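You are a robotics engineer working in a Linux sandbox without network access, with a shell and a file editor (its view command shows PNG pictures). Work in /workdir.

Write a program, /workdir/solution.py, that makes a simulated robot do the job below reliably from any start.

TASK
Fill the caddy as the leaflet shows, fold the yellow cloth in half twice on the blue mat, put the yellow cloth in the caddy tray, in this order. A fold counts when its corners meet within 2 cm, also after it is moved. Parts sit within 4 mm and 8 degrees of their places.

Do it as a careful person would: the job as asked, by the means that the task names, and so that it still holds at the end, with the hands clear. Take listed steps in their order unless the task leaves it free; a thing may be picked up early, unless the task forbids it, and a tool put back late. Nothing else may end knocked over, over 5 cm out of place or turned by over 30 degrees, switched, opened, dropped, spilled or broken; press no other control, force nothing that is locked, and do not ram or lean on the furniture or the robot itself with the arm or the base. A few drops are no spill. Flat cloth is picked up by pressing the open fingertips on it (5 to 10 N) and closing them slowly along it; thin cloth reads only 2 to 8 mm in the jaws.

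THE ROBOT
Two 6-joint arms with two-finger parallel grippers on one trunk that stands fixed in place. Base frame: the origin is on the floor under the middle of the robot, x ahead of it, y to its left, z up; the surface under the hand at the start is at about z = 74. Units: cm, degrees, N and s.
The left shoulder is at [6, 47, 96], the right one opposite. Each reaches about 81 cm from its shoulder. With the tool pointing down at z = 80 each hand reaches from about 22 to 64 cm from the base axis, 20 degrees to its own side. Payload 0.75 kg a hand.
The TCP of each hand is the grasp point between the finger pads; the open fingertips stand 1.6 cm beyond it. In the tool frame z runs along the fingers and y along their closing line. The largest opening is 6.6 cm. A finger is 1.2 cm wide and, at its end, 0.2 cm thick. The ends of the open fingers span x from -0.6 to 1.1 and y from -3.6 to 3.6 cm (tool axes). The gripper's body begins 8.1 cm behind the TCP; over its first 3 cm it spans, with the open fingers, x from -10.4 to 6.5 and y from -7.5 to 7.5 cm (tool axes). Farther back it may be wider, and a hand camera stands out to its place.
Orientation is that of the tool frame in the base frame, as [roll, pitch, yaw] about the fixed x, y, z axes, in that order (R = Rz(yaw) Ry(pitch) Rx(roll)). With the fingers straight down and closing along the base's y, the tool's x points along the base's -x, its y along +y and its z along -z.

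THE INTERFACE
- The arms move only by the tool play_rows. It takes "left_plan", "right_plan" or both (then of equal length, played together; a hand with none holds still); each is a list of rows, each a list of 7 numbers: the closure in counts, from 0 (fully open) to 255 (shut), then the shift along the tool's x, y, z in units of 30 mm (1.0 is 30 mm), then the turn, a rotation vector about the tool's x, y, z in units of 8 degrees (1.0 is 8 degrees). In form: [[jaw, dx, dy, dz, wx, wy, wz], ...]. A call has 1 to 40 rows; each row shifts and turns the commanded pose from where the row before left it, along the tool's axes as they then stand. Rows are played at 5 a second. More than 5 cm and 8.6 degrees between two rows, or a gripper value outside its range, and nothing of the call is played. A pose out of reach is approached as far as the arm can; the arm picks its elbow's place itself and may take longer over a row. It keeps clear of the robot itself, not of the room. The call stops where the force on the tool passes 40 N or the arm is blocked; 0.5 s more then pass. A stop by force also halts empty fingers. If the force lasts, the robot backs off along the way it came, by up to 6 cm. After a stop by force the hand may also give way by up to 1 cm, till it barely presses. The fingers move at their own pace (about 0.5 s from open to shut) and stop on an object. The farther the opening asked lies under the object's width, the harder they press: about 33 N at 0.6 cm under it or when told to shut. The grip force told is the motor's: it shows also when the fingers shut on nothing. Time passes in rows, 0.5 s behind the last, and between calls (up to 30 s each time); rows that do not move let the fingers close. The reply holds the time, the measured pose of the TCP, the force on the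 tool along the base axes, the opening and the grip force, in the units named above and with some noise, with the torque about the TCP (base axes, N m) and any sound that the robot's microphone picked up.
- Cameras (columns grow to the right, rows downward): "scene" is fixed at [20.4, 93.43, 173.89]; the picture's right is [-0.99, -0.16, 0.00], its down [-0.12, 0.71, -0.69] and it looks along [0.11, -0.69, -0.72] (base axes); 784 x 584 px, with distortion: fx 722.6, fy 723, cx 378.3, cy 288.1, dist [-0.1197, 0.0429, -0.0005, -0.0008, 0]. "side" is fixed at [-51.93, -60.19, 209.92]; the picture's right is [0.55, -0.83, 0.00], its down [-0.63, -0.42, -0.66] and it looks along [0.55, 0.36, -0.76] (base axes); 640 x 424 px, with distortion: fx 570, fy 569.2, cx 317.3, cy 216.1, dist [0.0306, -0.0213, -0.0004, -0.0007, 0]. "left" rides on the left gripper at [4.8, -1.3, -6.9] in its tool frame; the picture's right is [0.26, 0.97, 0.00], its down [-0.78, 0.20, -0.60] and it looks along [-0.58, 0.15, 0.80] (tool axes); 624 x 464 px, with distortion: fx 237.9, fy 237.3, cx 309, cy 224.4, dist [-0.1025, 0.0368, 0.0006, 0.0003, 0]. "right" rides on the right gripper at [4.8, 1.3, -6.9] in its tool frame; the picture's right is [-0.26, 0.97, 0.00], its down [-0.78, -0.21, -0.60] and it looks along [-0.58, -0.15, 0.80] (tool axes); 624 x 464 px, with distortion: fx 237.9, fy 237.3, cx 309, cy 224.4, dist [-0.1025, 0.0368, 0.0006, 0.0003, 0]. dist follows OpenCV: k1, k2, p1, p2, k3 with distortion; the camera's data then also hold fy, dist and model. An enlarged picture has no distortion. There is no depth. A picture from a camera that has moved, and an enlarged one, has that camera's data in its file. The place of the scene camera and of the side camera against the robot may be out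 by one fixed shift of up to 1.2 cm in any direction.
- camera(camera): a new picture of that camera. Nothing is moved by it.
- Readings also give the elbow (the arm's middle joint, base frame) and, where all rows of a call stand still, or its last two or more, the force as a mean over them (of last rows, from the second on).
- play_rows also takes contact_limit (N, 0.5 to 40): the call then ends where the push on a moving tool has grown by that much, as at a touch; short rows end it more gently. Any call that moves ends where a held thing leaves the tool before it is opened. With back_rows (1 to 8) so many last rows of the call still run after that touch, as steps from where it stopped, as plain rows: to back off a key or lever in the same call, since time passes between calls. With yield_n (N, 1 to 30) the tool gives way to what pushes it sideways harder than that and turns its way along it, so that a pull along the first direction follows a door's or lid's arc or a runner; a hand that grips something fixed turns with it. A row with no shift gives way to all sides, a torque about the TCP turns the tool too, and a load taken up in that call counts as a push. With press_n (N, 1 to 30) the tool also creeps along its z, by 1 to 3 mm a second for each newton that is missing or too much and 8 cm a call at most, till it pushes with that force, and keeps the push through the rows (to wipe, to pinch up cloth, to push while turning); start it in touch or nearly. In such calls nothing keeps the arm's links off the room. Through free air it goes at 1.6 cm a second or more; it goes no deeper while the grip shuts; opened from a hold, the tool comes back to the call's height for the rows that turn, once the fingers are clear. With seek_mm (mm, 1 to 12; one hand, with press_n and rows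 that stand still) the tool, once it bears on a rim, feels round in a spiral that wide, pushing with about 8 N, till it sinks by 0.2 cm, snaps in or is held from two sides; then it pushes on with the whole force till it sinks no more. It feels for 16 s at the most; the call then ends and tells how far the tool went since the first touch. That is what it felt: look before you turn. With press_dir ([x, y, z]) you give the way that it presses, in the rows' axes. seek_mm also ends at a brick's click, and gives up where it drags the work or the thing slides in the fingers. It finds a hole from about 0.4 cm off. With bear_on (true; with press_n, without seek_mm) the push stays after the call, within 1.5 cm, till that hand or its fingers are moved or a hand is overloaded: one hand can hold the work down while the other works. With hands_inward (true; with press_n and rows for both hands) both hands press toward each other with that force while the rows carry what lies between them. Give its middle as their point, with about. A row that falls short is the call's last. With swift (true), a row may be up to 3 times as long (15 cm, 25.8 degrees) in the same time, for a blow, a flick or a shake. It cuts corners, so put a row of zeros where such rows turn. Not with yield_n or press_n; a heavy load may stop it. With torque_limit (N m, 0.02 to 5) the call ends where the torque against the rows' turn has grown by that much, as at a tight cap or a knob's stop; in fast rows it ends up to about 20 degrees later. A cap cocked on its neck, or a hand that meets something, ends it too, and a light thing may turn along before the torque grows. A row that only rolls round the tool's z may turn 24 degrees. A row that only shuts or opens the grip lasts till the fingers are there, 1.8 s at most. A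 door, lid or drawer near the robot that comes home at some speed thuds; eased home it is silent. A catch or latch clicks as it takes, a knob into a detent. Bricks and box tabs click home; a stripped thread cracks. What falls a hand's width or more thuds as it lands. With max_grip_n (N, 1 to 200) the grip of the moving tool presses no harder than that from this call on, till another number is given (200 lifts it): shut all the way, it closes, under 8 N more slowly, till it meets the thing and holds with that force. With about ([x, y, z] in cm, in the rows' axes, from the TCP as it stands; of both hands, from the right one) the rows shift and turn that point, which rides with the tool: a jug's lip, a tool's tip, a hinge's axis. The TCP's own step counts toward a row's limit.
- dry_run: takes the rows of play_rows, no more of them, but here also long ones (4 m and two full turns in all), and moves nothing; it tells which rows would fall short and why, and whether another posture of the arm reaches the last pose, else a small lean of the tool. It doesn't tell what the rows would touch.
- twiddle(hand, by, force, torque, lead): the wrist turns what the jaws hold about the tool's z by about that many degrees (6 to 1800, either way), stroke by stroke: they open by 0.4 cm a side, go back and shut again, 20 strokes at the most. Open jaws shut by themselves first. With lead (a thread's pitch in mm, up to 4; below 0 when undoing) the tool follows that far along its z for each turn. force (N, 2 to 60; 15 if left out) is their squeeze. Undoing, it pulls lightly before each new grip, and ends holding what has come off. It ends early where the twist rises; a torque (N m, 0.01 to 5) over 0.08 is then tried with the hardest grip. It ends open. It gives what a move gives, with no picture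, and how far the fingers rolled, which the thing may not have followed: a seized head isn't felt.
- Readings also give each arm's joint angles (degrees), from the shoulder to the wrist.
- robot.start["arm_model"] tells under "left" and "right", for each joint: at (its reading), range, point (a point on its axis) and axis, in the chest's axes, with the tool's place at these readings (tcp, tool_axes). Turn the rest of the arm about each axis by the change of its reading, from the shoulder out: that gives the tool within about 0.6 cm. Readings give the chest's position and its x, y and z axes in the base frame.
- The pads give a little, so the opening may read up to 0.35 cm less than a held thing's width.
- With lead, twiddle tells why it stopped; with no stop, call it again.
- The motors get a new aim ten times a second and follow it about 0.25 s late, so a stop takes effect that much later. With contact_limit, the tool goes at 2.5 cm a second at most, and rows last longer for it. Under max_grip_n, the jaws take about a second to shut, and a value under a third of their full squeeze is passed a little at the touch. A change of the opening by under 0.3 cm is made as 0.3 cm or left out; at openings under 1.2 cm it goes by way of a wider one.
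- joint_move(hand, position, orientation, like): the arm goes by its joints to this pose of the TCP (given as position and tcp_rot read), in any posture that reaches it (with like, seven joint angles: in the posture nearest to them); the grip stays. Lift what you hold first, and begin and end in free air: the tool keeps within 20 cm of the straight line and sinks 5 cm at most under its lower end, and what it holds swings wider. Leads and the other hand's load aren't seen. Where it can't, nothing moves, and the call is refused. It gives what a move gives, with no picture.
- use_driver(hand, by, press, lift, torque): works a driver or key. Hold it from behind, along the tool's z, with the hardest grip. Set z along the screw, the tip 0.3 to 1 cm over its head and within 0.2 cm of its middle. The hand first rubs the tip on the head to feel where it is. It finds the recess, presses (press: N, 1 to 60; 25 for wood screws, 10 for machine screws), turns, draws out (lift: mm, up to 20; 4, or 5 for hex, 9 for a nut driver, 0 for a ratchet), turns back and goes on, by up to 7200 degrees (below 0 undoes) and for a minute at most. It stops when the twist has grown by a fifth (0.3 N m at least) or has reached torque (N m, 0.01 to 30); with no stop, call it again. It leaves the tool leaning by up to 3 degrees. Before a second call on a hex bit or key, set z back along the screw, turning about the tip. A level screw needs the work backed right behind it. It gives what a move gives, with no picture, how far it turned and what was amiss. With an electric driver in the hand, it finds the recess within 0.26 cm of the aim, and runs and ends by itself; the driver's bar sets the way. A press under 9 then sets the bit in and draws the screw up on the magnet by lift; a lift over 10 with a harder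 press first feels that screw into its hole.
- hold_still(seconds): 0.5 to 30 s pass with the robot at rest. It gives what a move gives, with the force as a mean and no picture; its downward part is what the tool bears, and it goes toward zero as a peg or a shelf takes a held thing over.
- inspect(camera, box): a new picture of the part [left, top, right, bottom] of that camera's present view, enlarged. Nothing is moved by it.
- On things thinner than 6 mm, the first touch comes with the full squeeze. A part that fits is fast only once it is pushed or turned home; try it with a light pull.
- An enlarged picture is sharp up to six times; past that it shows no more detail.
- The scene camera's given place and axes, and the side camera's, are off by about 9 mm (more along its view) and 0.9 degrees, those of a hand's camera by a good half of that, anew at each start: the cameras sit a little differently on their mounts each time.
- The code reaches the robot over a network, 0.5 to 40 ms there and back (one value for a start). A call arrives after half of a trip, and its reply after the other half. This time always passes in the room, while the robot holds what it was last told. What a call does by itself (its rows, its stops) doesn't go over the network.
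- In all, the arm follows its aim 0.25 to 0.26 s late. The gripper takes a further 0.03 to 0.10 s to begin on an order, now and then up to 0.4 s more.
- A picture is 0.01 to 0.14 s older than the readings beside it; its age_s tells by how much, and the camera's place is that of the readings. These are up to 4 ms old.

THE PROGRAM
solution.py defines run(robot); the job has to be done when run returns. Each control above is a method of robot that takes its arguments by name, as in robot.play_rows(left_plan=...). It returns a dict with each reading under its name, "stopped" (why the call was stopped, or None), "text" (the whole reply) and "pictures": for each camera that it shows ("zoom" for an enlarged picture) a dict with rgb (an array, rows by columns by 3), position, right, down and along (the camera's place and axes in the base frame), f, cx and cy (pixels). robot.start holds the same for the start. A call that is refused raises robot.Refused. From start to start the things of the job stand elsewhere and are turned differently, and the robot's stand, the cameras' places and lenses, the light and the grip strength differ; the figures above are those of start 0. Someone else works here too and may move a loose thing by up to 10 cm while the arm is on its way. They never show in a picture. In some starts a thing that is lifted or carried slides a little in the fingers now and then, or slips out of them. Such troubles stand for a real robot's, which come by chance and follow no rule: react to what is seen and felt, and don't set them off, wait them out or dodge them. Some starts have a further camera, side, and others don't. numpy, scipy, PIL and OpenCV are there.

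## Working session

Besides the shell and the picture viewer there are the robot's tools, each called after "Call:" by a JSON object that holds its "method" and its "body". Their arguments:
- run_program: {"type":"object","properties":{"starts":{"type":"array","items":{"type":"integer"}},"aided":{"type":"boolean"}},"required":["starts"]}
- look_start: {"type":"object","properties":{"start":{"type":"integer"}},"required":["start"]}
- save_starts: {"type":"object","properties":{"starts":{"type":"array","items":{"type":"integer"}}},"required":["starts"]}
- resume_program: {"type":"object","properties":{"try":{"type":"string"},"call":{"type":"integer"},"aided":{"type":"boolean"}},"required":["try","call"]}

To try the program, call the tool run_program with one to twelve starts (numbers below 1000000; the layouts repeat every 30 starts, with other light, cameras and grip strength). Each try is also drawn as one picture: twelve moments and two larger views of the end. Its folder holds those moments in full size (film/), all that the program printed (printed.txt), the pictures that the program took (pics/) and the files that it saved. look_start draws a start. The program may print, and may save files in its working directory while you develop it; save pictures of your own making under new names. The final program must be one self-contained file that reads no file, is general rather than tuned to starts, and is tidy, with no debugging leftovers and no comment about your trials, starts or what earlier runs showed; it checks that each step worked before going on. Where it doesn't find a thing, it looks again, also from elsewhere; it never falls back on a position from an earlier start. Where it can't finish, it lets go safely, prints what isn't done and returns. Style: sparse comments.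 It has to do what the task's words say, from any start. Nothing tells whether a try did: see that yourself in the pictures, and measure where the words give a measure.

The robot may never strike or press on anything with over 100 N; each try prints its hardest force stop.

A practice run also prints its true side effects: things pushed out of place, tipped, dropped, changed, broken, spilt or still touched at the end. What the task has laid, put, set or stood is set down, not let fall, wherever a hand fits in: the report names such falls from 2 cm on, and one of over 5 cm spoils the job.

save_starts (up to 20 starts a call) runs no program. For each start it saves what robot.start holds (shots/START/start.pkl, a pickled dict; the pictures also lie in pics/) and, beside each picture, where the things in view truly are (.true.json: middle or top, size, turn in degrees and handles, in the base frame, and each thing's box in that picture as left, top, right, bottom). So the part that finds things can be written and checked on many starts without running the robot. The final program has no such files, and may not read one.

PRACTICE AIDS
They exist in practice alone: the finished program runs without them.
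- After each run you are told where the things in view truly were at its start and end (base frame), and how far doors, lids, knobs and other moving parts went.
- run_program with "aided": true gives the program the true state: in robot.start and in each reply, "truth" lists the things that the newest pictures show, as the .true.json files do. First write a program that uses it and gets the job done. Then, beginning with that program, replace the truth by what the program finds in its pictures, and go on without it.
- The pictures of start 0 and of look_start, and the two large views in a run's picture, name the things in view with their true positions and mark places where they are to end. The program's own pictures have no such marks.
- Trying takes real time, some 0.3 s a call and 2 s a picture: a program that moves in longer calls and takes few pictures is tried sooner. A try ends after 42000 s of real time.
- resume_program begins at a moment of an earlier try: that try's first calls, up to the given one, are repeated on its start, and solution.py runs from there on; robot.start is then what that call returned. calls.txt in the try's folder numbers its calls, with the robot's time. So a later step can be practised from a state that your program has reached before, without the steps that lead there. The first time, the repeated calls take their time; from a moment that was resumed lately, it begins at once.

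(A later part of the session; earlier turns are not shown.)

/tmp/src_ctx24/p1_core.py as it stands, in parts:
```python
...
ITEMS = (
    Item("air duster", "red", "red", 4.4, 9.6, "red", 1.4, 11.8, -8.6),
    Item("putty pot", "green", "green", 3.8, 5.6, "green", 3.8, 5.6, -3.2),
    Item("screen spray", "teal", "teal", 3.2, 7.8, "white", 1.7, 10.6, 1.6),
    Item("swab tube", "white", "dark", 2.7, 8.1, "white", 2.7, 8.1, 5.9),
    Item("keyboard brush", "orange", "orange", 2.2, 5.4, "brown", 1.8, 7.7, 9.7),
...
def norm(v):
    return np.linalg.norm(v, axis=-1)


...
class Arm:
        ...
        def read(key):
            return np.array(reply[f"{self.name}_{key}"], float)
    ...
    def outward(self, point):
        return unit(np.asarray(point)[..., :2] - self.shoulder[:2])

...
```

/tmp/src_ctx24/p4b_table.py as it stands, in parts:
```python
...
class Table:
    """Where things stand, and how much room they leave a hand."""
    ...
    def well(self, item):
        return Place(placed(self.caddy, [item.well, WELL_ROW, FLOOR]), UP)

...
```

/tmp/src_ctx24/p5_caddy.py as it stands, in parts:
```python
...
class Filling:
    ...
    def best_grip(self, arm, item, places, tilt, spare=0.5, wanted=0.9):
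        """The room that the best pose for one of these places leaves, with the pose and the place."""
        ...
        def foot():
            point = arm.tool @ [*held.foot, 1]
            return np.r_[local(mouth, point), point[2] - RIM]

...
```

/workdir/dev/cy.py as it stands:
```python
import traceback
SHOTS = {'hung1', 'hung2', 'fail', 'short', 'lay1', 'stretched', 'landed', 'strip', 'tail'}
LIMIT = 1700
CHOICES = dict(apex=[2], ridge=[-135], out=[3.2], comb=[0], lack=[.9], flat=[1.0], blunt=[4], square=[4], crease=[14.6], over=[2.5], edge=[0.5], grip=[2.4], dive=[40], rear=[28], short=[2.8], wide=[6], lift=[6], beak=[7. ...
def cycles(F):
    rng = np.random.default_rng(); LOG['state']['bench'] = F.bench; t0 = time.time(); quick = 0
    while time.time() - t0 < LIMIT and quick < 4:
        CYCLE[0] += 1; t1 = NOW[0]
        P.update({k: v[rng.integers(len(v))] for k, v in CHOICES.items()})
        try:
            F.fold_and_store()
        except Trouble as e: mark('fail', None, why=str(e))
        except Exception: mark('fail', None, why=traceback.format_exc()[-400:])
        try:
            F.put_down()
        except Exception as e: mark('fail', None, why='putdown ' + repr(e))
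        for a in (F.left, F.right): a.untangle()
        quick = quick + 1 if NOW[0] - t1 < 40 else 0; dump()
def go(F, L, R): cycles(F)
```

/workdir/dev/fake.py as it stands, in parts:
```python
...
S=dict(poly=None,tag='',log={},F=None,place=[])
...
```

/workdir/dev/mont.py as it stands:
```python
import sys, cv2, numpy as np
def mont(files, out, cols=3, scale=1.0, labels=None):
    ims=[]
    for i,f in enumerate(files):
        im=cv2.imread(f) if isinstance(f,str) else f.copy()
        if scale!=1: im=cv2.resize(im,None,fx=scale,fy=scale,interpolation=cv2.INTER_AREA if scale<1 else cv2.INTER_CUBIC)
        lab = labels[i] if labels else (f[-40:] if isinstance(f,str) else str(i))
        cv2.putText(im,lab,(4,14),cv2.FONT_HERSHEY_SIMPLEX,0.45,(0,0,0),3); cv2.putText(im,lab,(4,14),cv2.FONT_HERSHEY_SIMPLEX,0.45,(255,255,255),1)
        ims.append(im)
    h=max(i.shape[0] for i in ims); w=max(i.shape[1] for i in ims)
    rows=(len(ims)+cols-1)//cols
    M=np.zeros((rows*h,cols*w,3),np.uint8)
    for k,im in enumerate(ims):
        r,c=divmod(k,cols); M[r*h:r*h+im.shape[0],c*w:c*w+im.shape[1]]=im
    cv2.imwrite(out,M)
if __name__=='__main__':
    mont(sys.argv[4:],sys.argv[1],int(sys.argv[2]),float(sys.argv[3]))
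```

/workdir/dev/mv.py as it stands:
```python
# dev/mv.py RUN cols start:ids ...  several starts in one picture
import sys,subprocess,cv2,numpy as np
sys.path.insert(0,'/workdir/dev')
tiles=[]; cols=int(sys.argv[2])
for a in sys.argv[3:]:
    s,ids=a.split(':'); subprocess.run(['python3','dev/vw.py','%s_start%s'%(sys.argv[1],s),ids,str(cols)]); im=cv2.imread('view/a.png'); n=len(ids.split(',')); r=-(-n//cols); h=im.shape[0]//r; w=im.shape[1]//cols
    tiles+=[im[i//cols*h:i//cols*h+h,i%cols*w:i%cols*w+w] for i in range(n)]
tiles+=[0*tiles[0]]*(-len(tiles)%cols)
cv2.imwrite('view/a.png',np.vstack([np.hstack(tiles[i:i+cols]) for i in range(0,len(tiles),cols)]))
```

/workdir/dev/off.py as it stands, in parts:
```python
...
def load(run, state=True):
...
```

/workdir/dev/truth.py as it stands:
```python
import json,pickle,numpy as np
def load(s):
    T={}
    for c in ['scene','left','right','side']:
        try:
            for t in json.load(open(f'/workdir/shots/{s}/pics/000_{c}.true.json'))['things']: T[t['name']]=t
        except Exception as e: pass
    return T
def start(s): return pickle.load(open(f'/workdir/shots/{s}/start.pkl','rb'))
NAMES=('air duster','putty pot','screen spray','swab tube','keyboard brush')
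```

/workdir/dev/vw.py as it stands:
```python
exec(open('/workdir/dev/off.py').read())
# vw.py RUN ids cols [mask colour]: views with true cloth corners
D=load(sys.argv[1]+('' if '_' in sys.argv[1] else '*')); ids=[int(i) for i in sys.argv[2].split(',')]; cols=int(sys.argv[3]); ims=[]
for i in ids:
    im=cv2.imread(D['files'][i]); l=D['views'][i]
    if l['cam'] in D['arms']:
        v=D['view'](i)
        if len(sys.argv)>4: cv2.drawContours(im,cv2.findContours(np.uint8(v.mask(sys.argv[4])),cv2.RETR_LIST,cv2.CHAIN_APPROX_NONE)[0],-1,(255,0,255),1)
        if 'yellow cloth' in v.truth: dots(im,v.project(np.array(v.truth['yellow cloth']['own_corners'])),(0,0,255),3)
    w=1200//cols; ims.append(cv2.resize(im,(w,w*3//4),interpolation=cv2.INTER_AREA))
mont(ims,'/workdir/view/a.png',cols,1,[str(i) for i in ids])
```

```bash
cd /workdir && f(){ sed 's/np.float64//g; s/\([0-9]\.[0-9][0-9]\)[0-9]*/\1/g' | cut -c1-190; }; awk '/MARK fail/{n++} n>=2' runs/135_start135/log.txt | f | head -30; echo; awk '/MARK fail/{n++} n==1' runs/135_start134/log.txt | f | head -20; python3 - <<'E'
import pickle
for s in ('135','134'):
    L=pickle.load(open('/workdir/runs/135_start%s/log.pkl'%s,'rb')); print([(m['view'],m['call']) for m in L['marks'] if m['tag']=='fail'], [(m['view']) for m in L['marks'] if m['tag']=='short'])
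E
```

```text
[474 767 1727] MARK fail 0.37 6.60 {'why': 'the right hand does not get hold of a corner'}
[475 768 1730] TEXT right hand out of reach, approached as far as the arm can: row 2 (row 2: joint 3 at its end (1 is at the shoulder); short by 0.8 cm and 1.0 degrees) | right joints allow 
[476 769 1733] TEXT right hand out of reach, approached as far as the arm can: row 3 (row 3: joint 3 at its end (1 is at the shoulder); short by 1.1 cm and 4.0 degrees) | right joints allow 
[481 780 1759] TEXT right hand out of reach, approached as far as the arm can: row 2 (row 2: joint 3 at its end (1 is at the shoulder); short by 1.0 cm and 0.0 degrees) | right joints allow 
[482 781 1759] TEXT right hand out of reach, approached as far as the arm can: row 1 (row 1: joint 3 at its end (1 is at the shoulder); short by 0.9 cm and 4.0 degrees) | right joints allow 
[483 782 1760] TEXT right hand out of reach, approached as far as the arm can: row 2 (row 2: joint 3 at its end (1 is at the shoulder); short by 1.0 cm and 0.0 degrees) | right joints allow 
[484 783 1761] TEXT right hand out of reach, approached as far as the arm can: row 1 (row 1: joint 3 at its end (1 is at the shoulder); short by 0.9 cm and 4.0 degrees) | right joints allow 
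[491 793 1769] STOP play_rows stopped in row 5 (left hand): the force on the tool passed its limit at 42 N (the readings are from after the stop) (hand on the other arm); the commanded pose 
[491 793 1769] TEXT left joints allow a turn about the tool's z of: [110.0, -230.0] | stops so far: 2, the hardest at 42 N | stopped in row 5 (left hand): the force on the tool passed its li
[492 793 1769] MARK short 6.60 6.60 {'why': 'stopped in row 5 (left hand): the force on the tool passed its limit at 42 N (the readings are from after the stop) (hand on the other arm); the 
[493 794 1770] TEXT right hand out of reach, approached as far as the arm can: row 2 (row 2: joint 3 at its end (1 is at the shoulder); short by 0.9 cm and 0.0 degrees) | right joints allow 
[494 795 1771] TEXT right hand out of reach, approached as far as the arm can: row 2 (row 2: joint 3 at its end (1 is at the shoulder); short by 2.0 cm and 7.0 degrees) | right joints allow 
[495 796 1771] TEXT right hand out of reach, approached as far as the arm can: row 2 (row 2: joint 3 at its end (1 is at the shoulder); short by 1.1 cm and 0.0 degrees) | right joints allow 
[496 797 1772] TEXT right hand out of reach, approached as far as the arm can: row 1 (row 1: joint 3 at its end (1 is at the shoulder); short by 0.9 cm and 3.0 degrees) | right joints allow 
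[499 800 1774] TEXT right hand out of reach, approached as far as the arm can: row 2 (row 2: joint 3 at its end (1 is at the shoulder); short by 1.0 cm and 0.0 degrees) | right joints allow 
[500 801 1774] TEXT right hand out of reach, approached as far as the arm can: row 1 (row 1: joint 3 at its end (1 is at the shoulder); short by 0.8 cm and 3.0 degrees) | right joints allow 
[502 806 1777] TEXT right hand out of reach, approached as far as the arm can: row 4 (row 4: joint 3 at its end (1 is at the shoulder); short by 2.3 cm and 5.0 degrees) | right joints allow 
[503 806 1778] MARK short 6.60 6.60 {'why': None, 'off': [array([-10.57,  12.84,   7.77, -28.43,  24.81,   7.87])]}
[504 807 1778] TEXT right hand out of reach, approached as far as the arm can: row 2 (row 2: joint 3 at its end (1 is at the shoulder); short by 1.0 cm and 0.0 degrees) | right joints allow 
[505 808 1779] TEXT right hand out of reach, approached as far as the arm can: row 1 (row 1: joint 3 at its end (1 is at the shoulder); short by 0.6 cm and 2.0 degrees) | right joints allow 
[506 808 1779] MARK fail 6.60 6.60 {'why': 'the cloth could not be picked up'}
[507 809 1780] TEXT right hand out of reach, approached as far as the arm can: row 2 (row 2: joint 3 at its end (1 is at the shoulder); short by 1.0 cm and 0.0 degrees) | right joints allow 
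[508 809 1780] TEXT right hand out of reach, approached as far as the arm can: row 1 (row 1: joint 3 at its end (1 is at the shoulder); short by 0.6 cm and 2.0 degrees) | right joints allow 
[509 810 1781] TEXT right hand out of reach, approached as far as the arm can: row 2 (row 2: joint 3 at its end (1 is at the shoulder); short by 1.0 cm and 0.0 degrees) | right joints allow 
[510 811 1781] TEXT right hand out of reach, approached as far as the arm can: row 1 (row 1: joint 3 at its end (1 is at the shoulder); short by 0.5 cm and 2.0 degrees) | right joints allow 
[521 826 1798] MARK pressed 3.50 6.60 {'aim': array([[30.25, 20.62]])}
[524 831 1812] MARK pinched 0.14 6.60 {'opening': 3.5, 'gap': [(1.40)]}
[526 836 1822] TEXT right hand out of reach, approached as far as the arm can: row 3 (row 3: joint 3 at its end (1 is at the shoulder); short by 0.8 cm and 6.0 degrees) | right joints allow 
[528 837 1824] TEXT right hand out of reach, approached as far as the arm can: row 2 (row 2: joint 3 at its end (1 is at the shoulder); short by 0.6 cm and 8.0 degrees) | right joints allow 
[530 838 1826] TEXT right hand out of reach, approached as far as the arm can: row 2 (row 2: joint 3 at its end (1 is at the shoulder); short by 0.6 cm and 6.0 degrees) | right joints allow 

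[342 525 993] MARK fail 0.39 6.55 {'why': 'the cloth does not stick out over the stand'}
[343 526 996] STOP play_rows stopped in row 3 (right hand): the force on the tool passed its limit at 40 N (the readings are from after the stop); the commanded pose is now the measured one
[343 526 996] TEXT right hand out of reach, approached as far as the arm can: row 2 (row 2: joint 2, 3 at its end (1 is at the shoulder); short by 1.0 cm and 0.0 degrees) | right joints allo
[344 527 998] STOP play_rows stopped in row 3 (right hand): the force on the tool passed its limit at 40 N (the readings are from after the stop); the commanded pose is now the measured one
[344 527 998] TEXT right joints allow a turn about the tool's z of: [170.0, -180.0] | stops so far: 3, the hardest at 40 N | stopped in row 3 (right hand): the force on the tool passed its l
[349 538 1031] STOP play_rows stopped in row 4 (right hand): the force on the tool passed its limit at 40 N (the readings are from after the stop); the commanded pose is now the measured one
[349 538 1031] TEXT right joints allow a turn about the tool's z of: [170.0, -190.0] | stops so far: 4, the hardest at 40 N | stopped in row 4 (right hand): the force on the tool passed its 
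[350 539 1031] STOP play_rows stopped in row 3 (right hand): the force on the tool passed its limit at 40 N (the readings are from after the stop); the commanded pose is now the measured one
[350 539 1031] TEXT right joints allow a turn about the tool's z of: [160.0, -190.0] | stops so far: 5, the hardest at 40 N | stopped in row 3 (right hand): the force on the tool passed its 
[352 542 1033] STOP play_rows stopped in row 3 (right hand): the force on the tool passed its limit at 40 N (the readings are from after the stop); the commanded pose is now the measured one
[352 542 1033] TEXT right joints allow a turn about the tool's z of: [150.0, -190.0] | stops so far: 6, the hardest at 40 N | stopped in row 3 (right hand): the force on the tool passed its 
[363 556 1051] MARK pressed 3.48 6.55 {'aim': array([[46.71, 10.72]])}
[366 562 1069] MARK pinched 0.26 6.55 {'opening': 3.5, 'gap': [(2.6)]}
[367 563 1074] TEXT left hand out of reach, approached as far as the arm can: row 4 (row 4: the arm would meet the other arm; short by 3.1 cm and 1.0 degrees) | left joints allow a turn abou
[368 563 1075] MARK short 0.26 6.55 {'why': None, 'off': [array([  8.99,   3.3 , -37.43, -22.14,  29.11, -59.65])]}
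[(103, 350), (141, 474), (148, 506), (161, 541), (175, 588), (177, 595), (189, 626)] [98, 100, 102, 136, 138, 140, 145, 147, 160, 174, 176, 188]
[(100, 342), (107, 369)] [98, 106]
```

```bash
cd /workdir && f(){ sed 's/np.float64//g; s/\([0-9]\.[0-9][0-9]\)[0-9]*/\1/g' | cut -c1-170; }; grep -B6 -m1 "MARK fail" runs/135_start134/log.txt | f; grep -B12 "^\[474" runs/135_start135/log.txt | f; python3 - <<'E'
import pickle
for s,ids in (('134',range(96,103)),('135',range(135,144))):
    L=pickle.load(open('/workdir/runs/135_start%s/log.pkl'%s,'rb'))
    for i in ids: v=L['views'][i]; print(s,i,v['call'],v['cam'],v['reply']['right_position'],v['reply']['right_joint angles'])
E
python3 dev/mv.py 135 4 134:97 134:98 134:99 134:100 135:135 135:136 135:140 135:141
```

```text
[327 504 940] MARK tail 0.39 0.16 {'hangs': [(17.0), (21.6)], 'span': (23.56), 'behind': [(-9.55), (-9.30)]}
[330 511 958] MARK landed 0.39 0.16 {}
[337 521 981] MARK short 0.39 6.55 {'why': None, 'off': [array([-3.99, -5.76, 14.8 ,  5.25,  2.47, 11.02])]}
[339 523 986] TEXT right hand out of reach, approached as far as the arm can: row 3 (row 3: joint 2 at its end (1 is at the shoulder); short by 3.0 cm and 1.0 degrees) | 
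[340 525 991] STOP play_rows stopped in row 5 (right hand): the force on the tool passed its limit at 40 N (the readings are from after the stop); the commanded pose is n
[340 525 991] TEXT right joints allow a turn about the tool's z of: [180.0, -170.0] | stops so far: 1, the hardest at 40 N | stopped in row 5 (right hand): the force on t
[342 525 993] MARK fail 0.39 6.55 {'why': 'the cloth does not stick out over the stand'}
[431 695 1499] MARK pressed 3.14 0.20 {'aim': array([[41.99, 25.53]])}
[434 704 1537] MARK pinched 0.38 0.20 {'opening': 3.1, 'gap': [(3.8)]}
[436 707 1546] MARK paged 0.38 0.20 {}
[442 720 1581] MARK stretched 0.37 0.20 {'before': (24.13), 'span': (25.20)}
[447 727 1604] MARK tail 0.37 0.20 {'hangs': [(17.0), (23.2)], 'span': (23.94), 'behind': [(-9.82), (-9.32)]}
[450 734 1625] MARK landed 0.37 0.20 {}
[457 743 1654] MARK short 0.37 6.60 {'why': None, 'off': [array([-5.74, -9.09, 15.92,  5.51,  3.59, 11.35])]}
[464 754 1687] MARK short 0.37 6.60 {'why': None, 'off': [array([-5.76, -9.53, 13.16,  4.58,  2.54, 10.15])]}
[466 757 1694] TEXT right hand out of reach, approached as far as the arm can: row 4 (row 4: the arm is stretched; short by 2.9 cm and 0.0 degrees) | right joints allow a
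[467 761 1707] STOP play_rows stopped in row 15 (right hand): the arm was blocked; the commanded pose is now the measured one
[469 762 1710] TEXT right hand out of reach, approached as far as the arm can: row 1 (row 1: joint 2, 3, 5 at its end (1 is at the shoulder); short by 4.3 cm and 7.0 degr
[471 764 1719] MARK short 0.37 6.60 {'why': None, 'off': [array([ -6.65, -11.05,  16.43,   5.89,   2.9 ,  11.87])]}
[474 767 1727] MARK fail 0.37 6.60 {'why': 'the right hand does not get hold of a corner'}
134 96 330 scene [-1.89, -10.35, 87.78] [106.5, 4.6, 0.0, 124.0, -14.1, 35.9, 28.4]
134 97 334 right [22.8, -13.45, 104.2] [64.1, 4.5, 0.0, 88.0, -1.4, 89.7, -26.1]
134 98 337 scene [21.16, 7.43, 98.5] [55.9, 70.4, 0.0, 12.2, 74.7, 111.0, -6.1]
134 99 341 right [23.33, 4.09, 99.98] [54.0, 68.0, 0.0, 7.7, 66.5, 118.8, 1.1]
134 100 342 scene [23.33, 4.09, 99.98] [54.0, 68.0, 0.0, 7.7, 66.5, 118.8, 1.1]
134 101 354 left [25.0, 0.55, 100.8] [50.9, 68.0, 0.0, 8.5, 70.9, 126.5, 24.8]
134 102 356 left [25.0, 0.55, 100.81] [50.9, 68.0, 0.0, 8.5, 70.9, 126.5, 24.8]
135 135 454 right [22.49, -11.0, 104.29] [64.4, 5.0, 0.0, 87.2, 1.9, 84.7, -22.0]
135 136 457 scene [19.45, 10.27, 100.6] [58.0, 67.4, 0.0, 16.0, 77.1, 103.4, -4.2]
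135 137 461 right [22.39, -11.56, 105.11] [64.9, 2.8, 0.0, 88.5, 0.6, 84.0, -21.2]
135 138 464 scene [19.4, 10.44, 97.85] [58.2, 74.3, 0.0, 7.8, 78.0, 104.4, -0.6]
135 139 468 right [27.55, 0.2, 95.41] [51.6, 71.4, 0.0, 2.4, 51.2, 127.0, -11.0]
135 140 471 scene [18.47, 10.58, 101.19] [59.0, 71.4, 0.0, 6.6, 78.0, 104.1, 1.2]
135 141 474 scene [20.92, 5.73, 111.03] [54.4, 64.2, 0.0, 1.9, 83.5, 110.4, 12.9]
135 142 486 left [24.93, 5.4, 110.44] [51.3, 61.2, 0.0, 2.8, 72.7, 109.1, 18.6]
135 143 488 left [24.93, 5.4, 110.44] [51.3, 61.2, 0.0, 2.8, 72.7, 109.1, 18.6]
```

View /workdir/view/a.png

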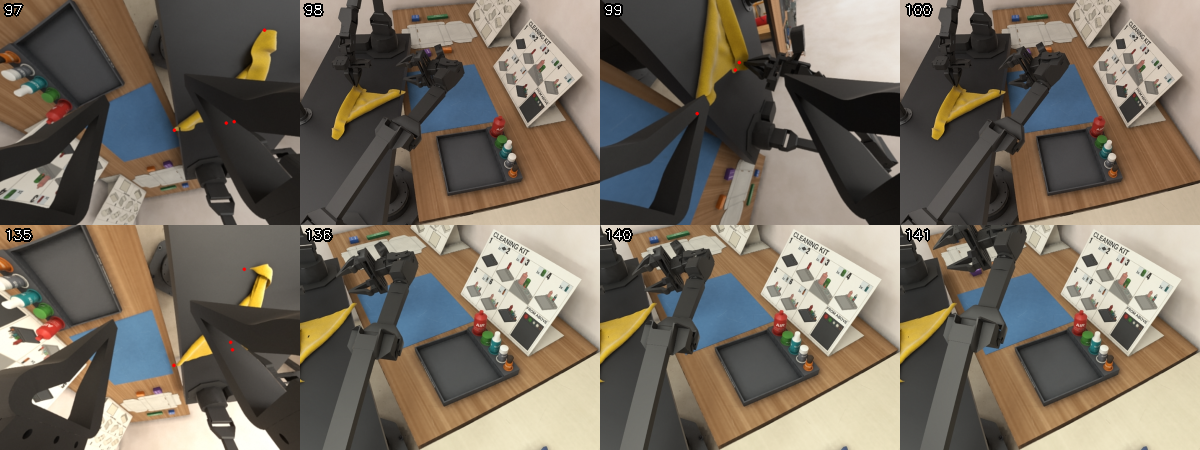

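```bash
cd /workdir && f(){ sed 's/np.float64//g; s/\([0-9]\.[0-9][0-9]\)[0-9]*/\1/g' | cut -c1-170; }; for s in 130 148 132; do grep -B2 -A7 -m1 "MARK smoothed" runs/135_start$s/log.txt | grep -v "^ " | f; echo; done; python3 - <<'E'
import pickle
for s in ('130','148','132','141','133'):
    L=pickle.load(open('/workdir/runs/135_start%s/log.pkl'%s,'rb')); M=L['marks']
    print(s,[(m['tag'],m['view']) for i,m in enumerate(M) if m['tag'] in('smoothed','fail') or m['tag']=='pressed' and M[i-1]['tag']=='smoothed'])
E
```

```text
[454 747 1420] MARK seen 6.60 1.48 {'lacks': array([0.98, 0.21, 0.3 , 0.98]), 'off': array([0.12, 1.06]), 'place': array([24.12, 11.51, -5.47]), 'area': (99.92)}
[468 769 1444] MARK seen 6.56 1.48 {'lacks': array([1.07, 0.17, 0.41, 0.81]), 'off': array([0.12, 1.1 ]), 'place': array([24.13, 11.57, -5.62]), 'area': (99.62)}
[468 769 1444] MARK smoothed 6.56 1.48 {'near': (1.10), 'area': (99.62)}
[476 781 1458] MARK pressed 3.92 3.98 {'aim': array([[27.05, 14.08],
[479 786 1474] MARK pinched 0.00 0.22 {'opening': 4, 'gap': [(2.2), (0.0)]}
[485 792 1483] MARK pressed 4.94 5.02 {'aim': array([[27.05, 14.08],
[488 797 1499] MARK pinched 0.00 0.22 {'opening': 5, 'gap': [(2.2), (0.0)]}
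[491 800 1508] MARK fail 4.98 5.04 {'why': 'a hand does not get hold of the cloth'}

[505 803 1527] MARK seen 6.59 6.57 {'lacks': array([2.71, 3.45, 3.46, 0.18]), 'off': array([0.17, 3.49]), 'place': array([ 30.13,  10.97, -20.25]), 'area': (86.69)}
[519 825 1555] MARK seen 6.59 6.57 {'lacks': array([3.28, 3.09, 3.38, 0.22]), 'off': array([0.18, 3.31]), 'place': array([ 29.6 ,  10.7 , -20.28]), 'area': (86.12)}
[519 825 1555] MARK smoothed 6.59 6.57 {'near': (3.37), 'area': (86.12)}
[528 838 1570] MARK pressed 3.96 3.96 {'aim': array([[36.2 , 11.02],
[531 848 1600] MARK pinched 0.00 0.20 {'opening': 4, 'gap': [(2.0), (0.0)]}
[536 853 1611] MARK pressed 4.96 4.98 {'aim': array([[36.2 , 11.02],
[539 863 1642] MARK pinched 0.00 0.20 {'opening': 5, 'gap': [(2.0), (0.0)]}
[542 866 1651] MARK fail 5.03 5.04 {'why': 'a hand does not get hold of the cloth'}

[706 1240 3109] MARK seen 6.61 1.46 {'lacks': array([1.07, 0.35, 0.66, 0.35]), 'off': array([0.14, 0.5 ]), 'place': array([ 27.86,   9.81, -11.36]), 'area': (98.97)}
[720 1262 3131] MARK seen 6.59 1.46 {'lacks': array([1.18, 0.48, 0.7 , 0.3 ]), 'off': array([0.18, 0.68]), 'place': array([ 28.04,   9.63, -10.92]), 'area': (98.09)}
[720 1262 3131] MARK smoothed 6.59 1.46 {'near': (1.18), 'area': (98.09)}
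[728 1274 3144] MARK pressed 4.03 3.94 {'aim': array([[31.87, 12.26],
[731 1279 3160] MARK pinched 0.20 0.16 {'opening': 4, 'gap': [(1.6), (2.0)]}
[733 1281 3169] STOP play_rows stopped in row 1 (right hand): the held thing left the tool; the commanded pose is now the measured one
[734 1281 3170] MARK fail 0.20 0.00 {'why': 'the right hand does not hold the cloth'}

130 [('smoothed', 133), ('pressed', 134), ('fail', 138), ('smoothed', 199), ('pressed', 200)]
148 [('smoothed', 146), ('pressed', 147), ('fail', 151), ('smoothed', 225), ('pressed', 226), ('fail', 247)]
132 [('fail', 76), ('fail', 103), ('fail', 142), ('smoothed', 211), ('pressed', 212), ('fail', 214)]
141 [('fail', 85), ('fail', 142), ('fail', 184)]
133 [('fail', 87), ('fail', 115), ('smoothed', 186), ('pressed', 187), ('smoothed', 212), ('pressed', 213), ('smoothed', 242), ('pressed', 243), ('smoothed', 264), ('pressed', 265)]
```

```bash
cd /workdir && python3 dev/mv.py 135 4 130:133 130:134 130:135 130:138 148:146 148:151 148:225 132:211 133:186 133:212 133:242 141:85
```

```text
(no output)
```

View /workdir/view/a.png

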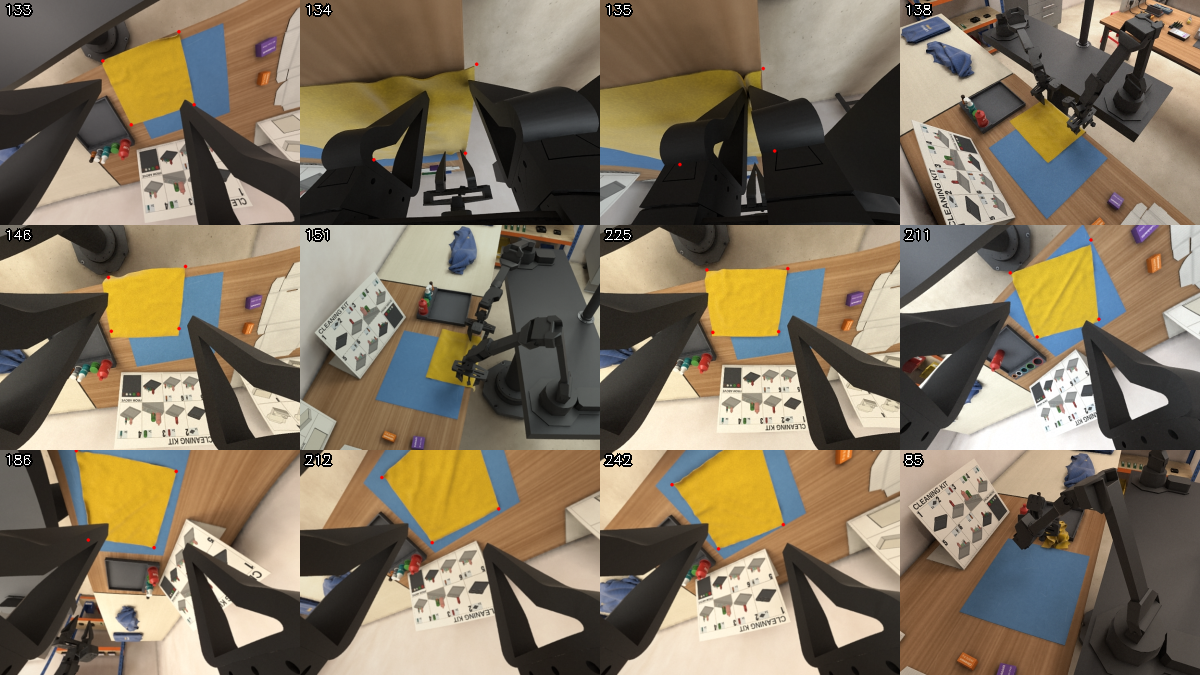

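```bash
cd /workdir && cat dev/fake.py; cat > /tmp/a.py <<'E'
exec(open('/workdir/dev/off.py').read())
for run in ('132','139','130','148','141'):
    D=load('135_start'+run); S=D['state']; T=Table.__new__(Table); T.left,T.right=D['arms']['left'],D['arms']['right']; T.caddy=S['caddy']; T.places={}
    F=Filling(T); it=ITEMS[0]; w=T.well(it).foot
    print(run,S['caddy'],S['caddy_end'],[norm(w[:2]-a.shoulder[:2]) for a in (T.right,T.left)],[ (m['way'],m['gap']) for m in D['marks'] if m['tag']=='wall'])
    way=-T.right.outward(w)
    for d in range(0,8):
        T.caddy=S['caddy']+[*d*way,0]
        print('  ',d,'%.1f'%norm(T.well(it).foot[:2]-T.right.shoulder[:2]),[(a.name[0],*np.round(max((F.best_grip(a,it,[T.well(it)],t)[0]-t/200,t) for t in range(0,61,4)),2).tolist()) for a in (T.right,T.left)])
E
python3 /tmp/a.py
```

```text
# kinematic dry run of the folding on all layouts
exec(open('/workdir/dev/rc.py').read().split("if __name__")[0])
TRUTH={}
V=len(sys.argv)==2
S=dict(poly=None,tag='',log={},F=None,place=[])
def put(a,t): a.joints=a.joints_for(t); a.reading=a.chain(a.joints)
def worst(k,v):
    d=S['log'].setdefault(S['tag'],{}); d[k]=min(d.get(k,99),v)
def follow(paths,wait=0,**o):
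    F=S['F']; ends=[norm(np.subtract(*[backed(paths[a][-1] if k and a in paths else a.pose,-TIP)[:3] for a in (F.left,F.right)])) for k in (0,1)]
    for i in range(len(next(iter(paths.values())))):
        for a,p in paths.items():
            t=p[i]; j=a.joints_for(t); n=a.name[0].upper()
            worst(n+'far',60.7-a.stretch(t)); worst(n+'near',a.stretch(t)-20); worst(n+'lim',min(173-abs(j[3]),173-abs(j[5]),124-j[4])); worst(n+'up',69-j[1]); V and j[1]>70 and print(S['tag'],n,t.round(),j[1].round()); worst(n+'jump',60-np.abs(j-a.joints).max())
            worst(n+'room',F.table.room(a,t,hand_points(a.opening))+1.05); put(a,t)
        if F.left.opening==0==F.right.opening: worst('span',max(ends)+.5-norm(fingertips(F.left)-fingertips(F.right)))
        if norm(F.left.pose[:3]-F.right.pose[:3])<35 and (i%2==0): worst('hands',KDTree(hand_cloud(F.left,F.left.pose)).query(hand_cloud(F.right,F.right.pose)[120:])[0].min()-1)
def play(a,rows,**o): a.gap=.25 if a.opening==0 else a.opening; return {'stopped':None}
Arm.play=play
def press(plans,force):
    for a in plans: play(a,[])
class FV:
    def project(s,p): return (p[...,:2]+[0,60])*5
    def mask(s,n):
        m=cv2.fillPoly(np.zeros((700,500),np.uint8),[np.int32(s.project(S['poly']))],1)>0
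        return m if n=='yellow' else ~m
def look(a): return FV()
def magnify(v,*a): return v
def mark(tag,arm=None,**k):
    if tag not in('pressed','pinched'): S['tag']=tag
    if tag=='hung2': rect(S['F'].quarter,14.75,14.75)
    if tag=='drawn': rect(np.r_[placed(S['F'].tray,[-7.3,-7.3]),S['F'].tray[2]],14.6,14.6)
    if tag=='lay1': S['ys']=-6,8.7
def rect(p,x,y): S['poly']=placed(p,[(0,0),(x,0),(x,y),(0,y)])
rb=reachable
def reachable(a,t):
    u=rb(a,t); worst(a.name[0].upper()+'dev',62-norm(u[3:5]-t[3:5])); worst(a.name[0].upper()+'short',.5-norm(backed(u,-TIP)[:2]-backed(t,-TIP)[:2])); return u
cl=Folding.clear
def clear(s,a,t,*k):
    u=cl(s,a,t,*k); worst(a.name[0].upper()+'high',2.1-u[2]+t[2]); return u
Folding.clear=clear
sl=Folding.slide
def slide(s,a,q,g):
    S['tag']='slide'; sl(s,a,q,g); rect(np.r_[placed(g,[-7.37,-7.37]),g[2]],14.75,14.75); S['place'].append('>%d,%d,%d(%d,%d)'%(*g,*local(s.table.caddy,g)))
Folding.slide=slide
def shift_caddy(s,w): s.move_caddy(s.caddy+[*w,0]); S['place'].append('shift%.1f'%norm(w))
Table.shift_caddy=shift_caddy
def desc(F,p,s): return '%d,%d,%d/%.0f'%(*p,outside(F.table.mat,MAT_SIZE,placed(p,CORNERS*s/CLOTH)).max())
def yellow_spots(v,s): return at_height(np.array([(19.5,y) for y in np.linspace(*S['ys'],99)]),81)
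def stretch(s,span,most): s.over_stand(Hold(span),[(9,31)]); return 26.7 if most<36 else 38
Folding.stretch=stretch
mh=Folding.measure_hang; Folding.measure_hang=lambda s,h: 0*mh(s,h)+26
exec([l for l in open('/workdir/dev/cy.py') if l.startswith('CHOICES')][0]); P.update({k:v[0] for k,v in CHOICES.items()}); import os; exec('P.update(%s)'%os.environ.get('PV','')); P.update(even=9,blunt=99,square=99)
if __name__=='__main__':
  for n in map(int,sys.argv[1:]) if len(sys.argv)>1 else range(30):
    S.update(log={},place=[],tag='flip',err=np.zeros(3)); F,L,R=layout(n); S['F']=F; why=''
    try:
        rect(F.bench,CLOTH,CLOTH); S['place']+=[desc(F,F.bench,CLOTH),desc(F,F.quarter,CREASE)]; S['ys']=-12.7,16.7
        p=F.find_cloth(F.at(11,14)[:2]); S['log']={}; F.take_hem(p.outline(F.yaw)); F.lay_triangle=F.take_diagonal=F.open_triangle=F.pick_up=lambda *a:()
        F.fold_and_store()
    except Trouble as e: why='!%s %s'%(S['tag'],e)
    print(n,*S['place'],*['%s:%s%.1f'%(t,k,v) for t,d in S['log'].items() for k,v in d.items() if v<0],why,flush=True)
132 [ 62.25 -10.59 -77.56] [ 59.71 -12.22 -78.1 ] [np.float64(79.88064940268352), np.float64(79.82158516953739)] [(array([-2.75, -2.  ]), array(0.38))]
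   0 79.9 [('r', -9.0, 0.0), ('l', -9.0, 0.0)]
   1 78.9 [('r', -9.0, 0.0), ('l', -9.0, 0.0)]
   2 77.9 [('r', -9.0, 0.0), ('l', -9.0, 0.0)]
   3 76.9 [('r', -9.0, 0.0), ('l', -9.0, 0.0)]
   4 75.9 [('r', 0.59, 60.0), ('l', -9.0, 0.0)]
   5 74.9 [('r', 0.63, 52.0), ('l', -9.0, 0.0)]
   6 73.9 [('r', 0.66, 48.0), ('l', -9.0, 0.0)]
   7 72.9 [('r', 0.7, 40.0), ('l', -9.0, 0.0)]
139 [ 61.   -13.68 -77.92] [ 59.34 -14.65 -77.21] [np.float64(77.09770340558147), np.float64(80.7797914790474)] [(array([-1.89, -1.31]), array(0.37))]
   0 77.1 [('r', -9.0, 0.0), ('l', -9.0, 0.0)]
   1 76.1 [('r', -9.0, 0.0), ('l', -9.0, 0.0)]
   2 75.1 [('r', -9.0, 0.0), ('l', -9.0, 0.0)]
   3 74.1 [('r', 0.66, 48.0), ('l', -9.0, 0.0)]
   4 73.1 [('r', 0.68, 44.0), ('l', -9.0, 0.0)]
   5 72.1 [('r', 0.7, 40.0), ('l', -9.0, 0.0)]
   6 71.1 [('r', 0.72, 36.0), ('l', -9.0, 0.0)]
   7 70.1 [('r', 0.74, 32.0), ('l', -9.0, 0.0)]
130 [ 51.15  -0.7  -93.65] [ 49.91  -1.47 -94.27] [np.float64(78.00402692515041), np.float64(68.7514650739176)] [(array([-0.37, -4.99]), array(0.36))]
   0 78.0 [('r', -9.0, 0.0), ('l', 0.76, 28.0)]
   1 77.0 [('r', -9.0, 0.0), ('l', 0.76, 28.0)]
   2 76.0 [('r', 0.59, 60.0), ('l', 0.76, 28.0)]
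   3 75.0 [('r', 0.63, 52.0), ('l', 0.76, 28.0)]
   4 74.0 [('r', 0.66, 48.0), ('l', 0.76, 28.0)]
   5 73.0 [('r', 0.68, 44.0), ('l', 0.76, 28.0)]
   6 72.0 [('r', 0.7, 40.0), ('l', 0.76, 28.0)]
   7 71.0 [('r', 0.72, 36.0), ('l', 0.78, 24.0)]
148 [  57.87   -6.72 -101.33] [  53.42   -8.71 -101.42] [np.float64(79.01094066188708), np.float64(79.39946581625988)] [(array([-2.74, -2.01]), array(0.36)), (array([-0.59, -2.94]), array(0.36))]
   0 79.0 [('r', -9.0, 0.0), ('l', -9.0, 0.0)]
   1 78.0 [('r', -9.0, 0.0), ('l', -9.0, 0.0)]
   2 77.0 [('r', -9.0, 0.0), ('l', -9.0, 0.0)]
   3 76.0 [('r', -9.0, 0.0), ('l', -9.0, 0.0)]
   4 75.0 [('r', 0.63, 52.0), ('l', -9.0, 0.0)]
   5 74.0 [('r', 0.66, 48.0), ('l', -9.0, 0.0)]
   6 73.0 [('r', 0.68, 44.0), ('l', -9.0, 0.0)]
   7 72.0 [('r', 0.7, 40.0), ('l', -9.0, 0.0)]
141 [ 49.47  -3.54 -86.73] [ 48.91  -5.1  -89.4 ] [np.float64(74.95541601863661), np.float64(67.51793575668913)] [(array([ 0.03, -3.  ]), array(0.38))]
   0 75.0 [('r', 0.62, 52.0), ('l', 0.78, 24.0)]
   1 74.0 [('r', 0.66, 48.0), ('l', 0.78, 24.0)]
   2 73.0 [('r', 0.68, 44.0), ('l', 0.78, 24.0)]
   3 72.0 [('r', 0.7, 40.0), ('l', 0.78, 24.0)]
   4 71.0 [('r', 0.72, 36.0), ('l', 0.78, 24.0)]
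   5 70.0 [('r', 0.74, 32.0), ('l', 0.78, 24.0)]
   6 69.0 [('r', 0.76, 28.0), ('l', 0.78, 24.0)]
   7 68.0 [('r', 0.76, 28.0), ('l', 0.78, 24.0)]
```

```bash
cd /workdir && cat > /tmp/a.py <<'E'
import pickle,glob,numpy as np,sys
for d in sorted(glob.glob('runs/135_*')):
    L=pickle.load(open(d+'/log.pkl','rb'));M=L['marks'];s=''
    for i,m in enumerate(M):
        if m['tag']=='length': s+=' %d:%.0f'%(m['cycle'],m['length'])
        if m['tag']=='caught': s+='/%.1f'%m['gap']
    print(d[-3:],s)
E
python3 /tmp/a.py; grep -B8 -m1 "MARK fail" runs/135_start141/log.txt | cut -c1-200; ls runs/135_start141; grep -n "def park" -A22 src/p3_survey.py; grep -n "def travel" -A22 src/p3_survey.py | head -30
```

```text
130  1:27/5.8 1:34/0.2 2:34/1.6 2:35/0.4
131  1:32/1.7 1:34/1.5 2:32/1.7 2:34/1.5
132  1:25/2.2 1:34/0.9 2:30/1.3 2:35/1.6 3:30/1.4 3:33/1.4 4:30/2.2 4:27/1.8
133  1:32/1.6 1:36/1.6 2:34/1.6 2:34/0.3 3:22/1.8 3:34/1.6
134  1:36/1.6 1:34/0.0 3:28/1.3 3:33/2.3
135  1:30/1.4 1:33/1.7 2:32/2.0 2:34/1.4 4:42 5:42/0.0 6:39
139  1:33/2.0 1:34/1.9 2:32/1.9 2:35/1.9 3:30/1.9 3:30/1.9
140  1:30/0.6 1:35/1.1 2:32/0.7 2:34/0.0 3:30/1.1 3:35/1.3
141  1:27/0.0 2:25/1.9 2:22/2.9 2:27/2.2 2:31/1.3 3:30/1.3 3:33/1.6
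147  1:30/8.7 1:36/0.0 2:29/1.7 2:35/2.0 3:29/2.0 3:35/0.0
148  1:33/1.8 1:33/1.5 2:30/1.8 2:34/1.4
149  1:34/0.7 1:35/1.2 2:32/1.9 2:34/1.7 3:34/1.9 3:33/1.2
[234 352 435] FILLED
[238 360 441] MARK wall 4.86 0.38 {'gap': array(0.38), 'way': array([ 0.03, -3.  ]), 'tool': array([ 40.03, -16.89,  76.5 ,   0.  ,   0.  ,   0.6 ])}
[247 373 456] MARK overview 4.86 6.56 {'fits': 3, 'moved': array([-0.69, -2.55,  1.79])}
[262 397 485] MARK pressed 3.42 6.56 {'aim': array([[32.35, 29.93]])}
[265 406 529] MARK pinched 0.29 6.56 {'opening': 3.5, 'gap': [np.float64(2.9)]}
[272 420 588] MARK length 0.29 6.56 {'length': np.float64(27.469862592983727)}
[279 429 626] MARK tip 0.29 6.56 {'tip': array([37.1 , -4.14, 97.84])}
[282 433 644] MARK caught 0.29 0.00 {'gap': np.float64(0.0)}
[292 448 674] MARK fail 6.59 0.00 {'why': "the hanging cloth's lowest corner was not seen"}
calls.txt
film
film.png
log.pkl
log.txt
pics
printed.txt
solution.py
237:def park(arm):
238-    rest = pose((30, 48 * arm.side), 106, 0)
239-    if norm(arm.pose[:3] - rest[:3]) > 4:
240-        travel(arm, rest)
241-
242-
243-def survey_table(robot, left, right):
244-    survey = Survey((left, right))
245-    views = [View(arm, robot.start["pictures"][arm.name]) for arm in (left, right)]
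246-    park(right)
247-    for y in (22, 42, 2):
248-        left.move(pose((36, y), 112, 0), wait=1)
249-        views.append(look(left))
250-        balance_colours(views[2:])
251-        survey.mat = find_rectangle(views, "blue", MAT_SIZE, range(-180, 0, 3))
252-        if survey.mat is not None:
253-            break
254-    else:
255-        raise Trouble("the blue mat was not found")
256-    survey.add(views[-1])
257-
258-    def near_mat(*spots):
259-        return list(placed(np.r_[survey.mat[:2], wrap(survey.mat[2], 90)], spots))
230:def travel(arm, tool):
231-    """Go there over the top of everything on the table."""
232-    arm.untangle()
233-    if arm.move(raised(arm.pose, CLEAR), raised(tool, CLEAR), tool, wait=1):
234-        raise Trouble(f"the {arm.name} arm was stopped on its way")
235-
236-
237-def park(arm):
238-    rest = pose((30, 48 * arm.side), 106, 0)
239-    if norm(arm.pose[:3] - rest[:3]) > 4:
240-        travel(arm, rest)
241-
242-
243-def survey_table(robot, left, right):
244-    survey = Survey((left, right))
245-    views = [View(arm, robot.start["pictures"][arm.name]) for arm in (left, right)]
246-    park(right)
247-    for y in (22, 42, 2):
248-        left.move(pose((36, y), 112, 0), wait=1)
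249-        views.append(look(left))
250-        balance_colours(views[2:])
251-        survey.mat = find_rectangle(views, "blue", MAT_SIZE, range(-180, 0, 3))
252-        if survey.mat is not None:
```

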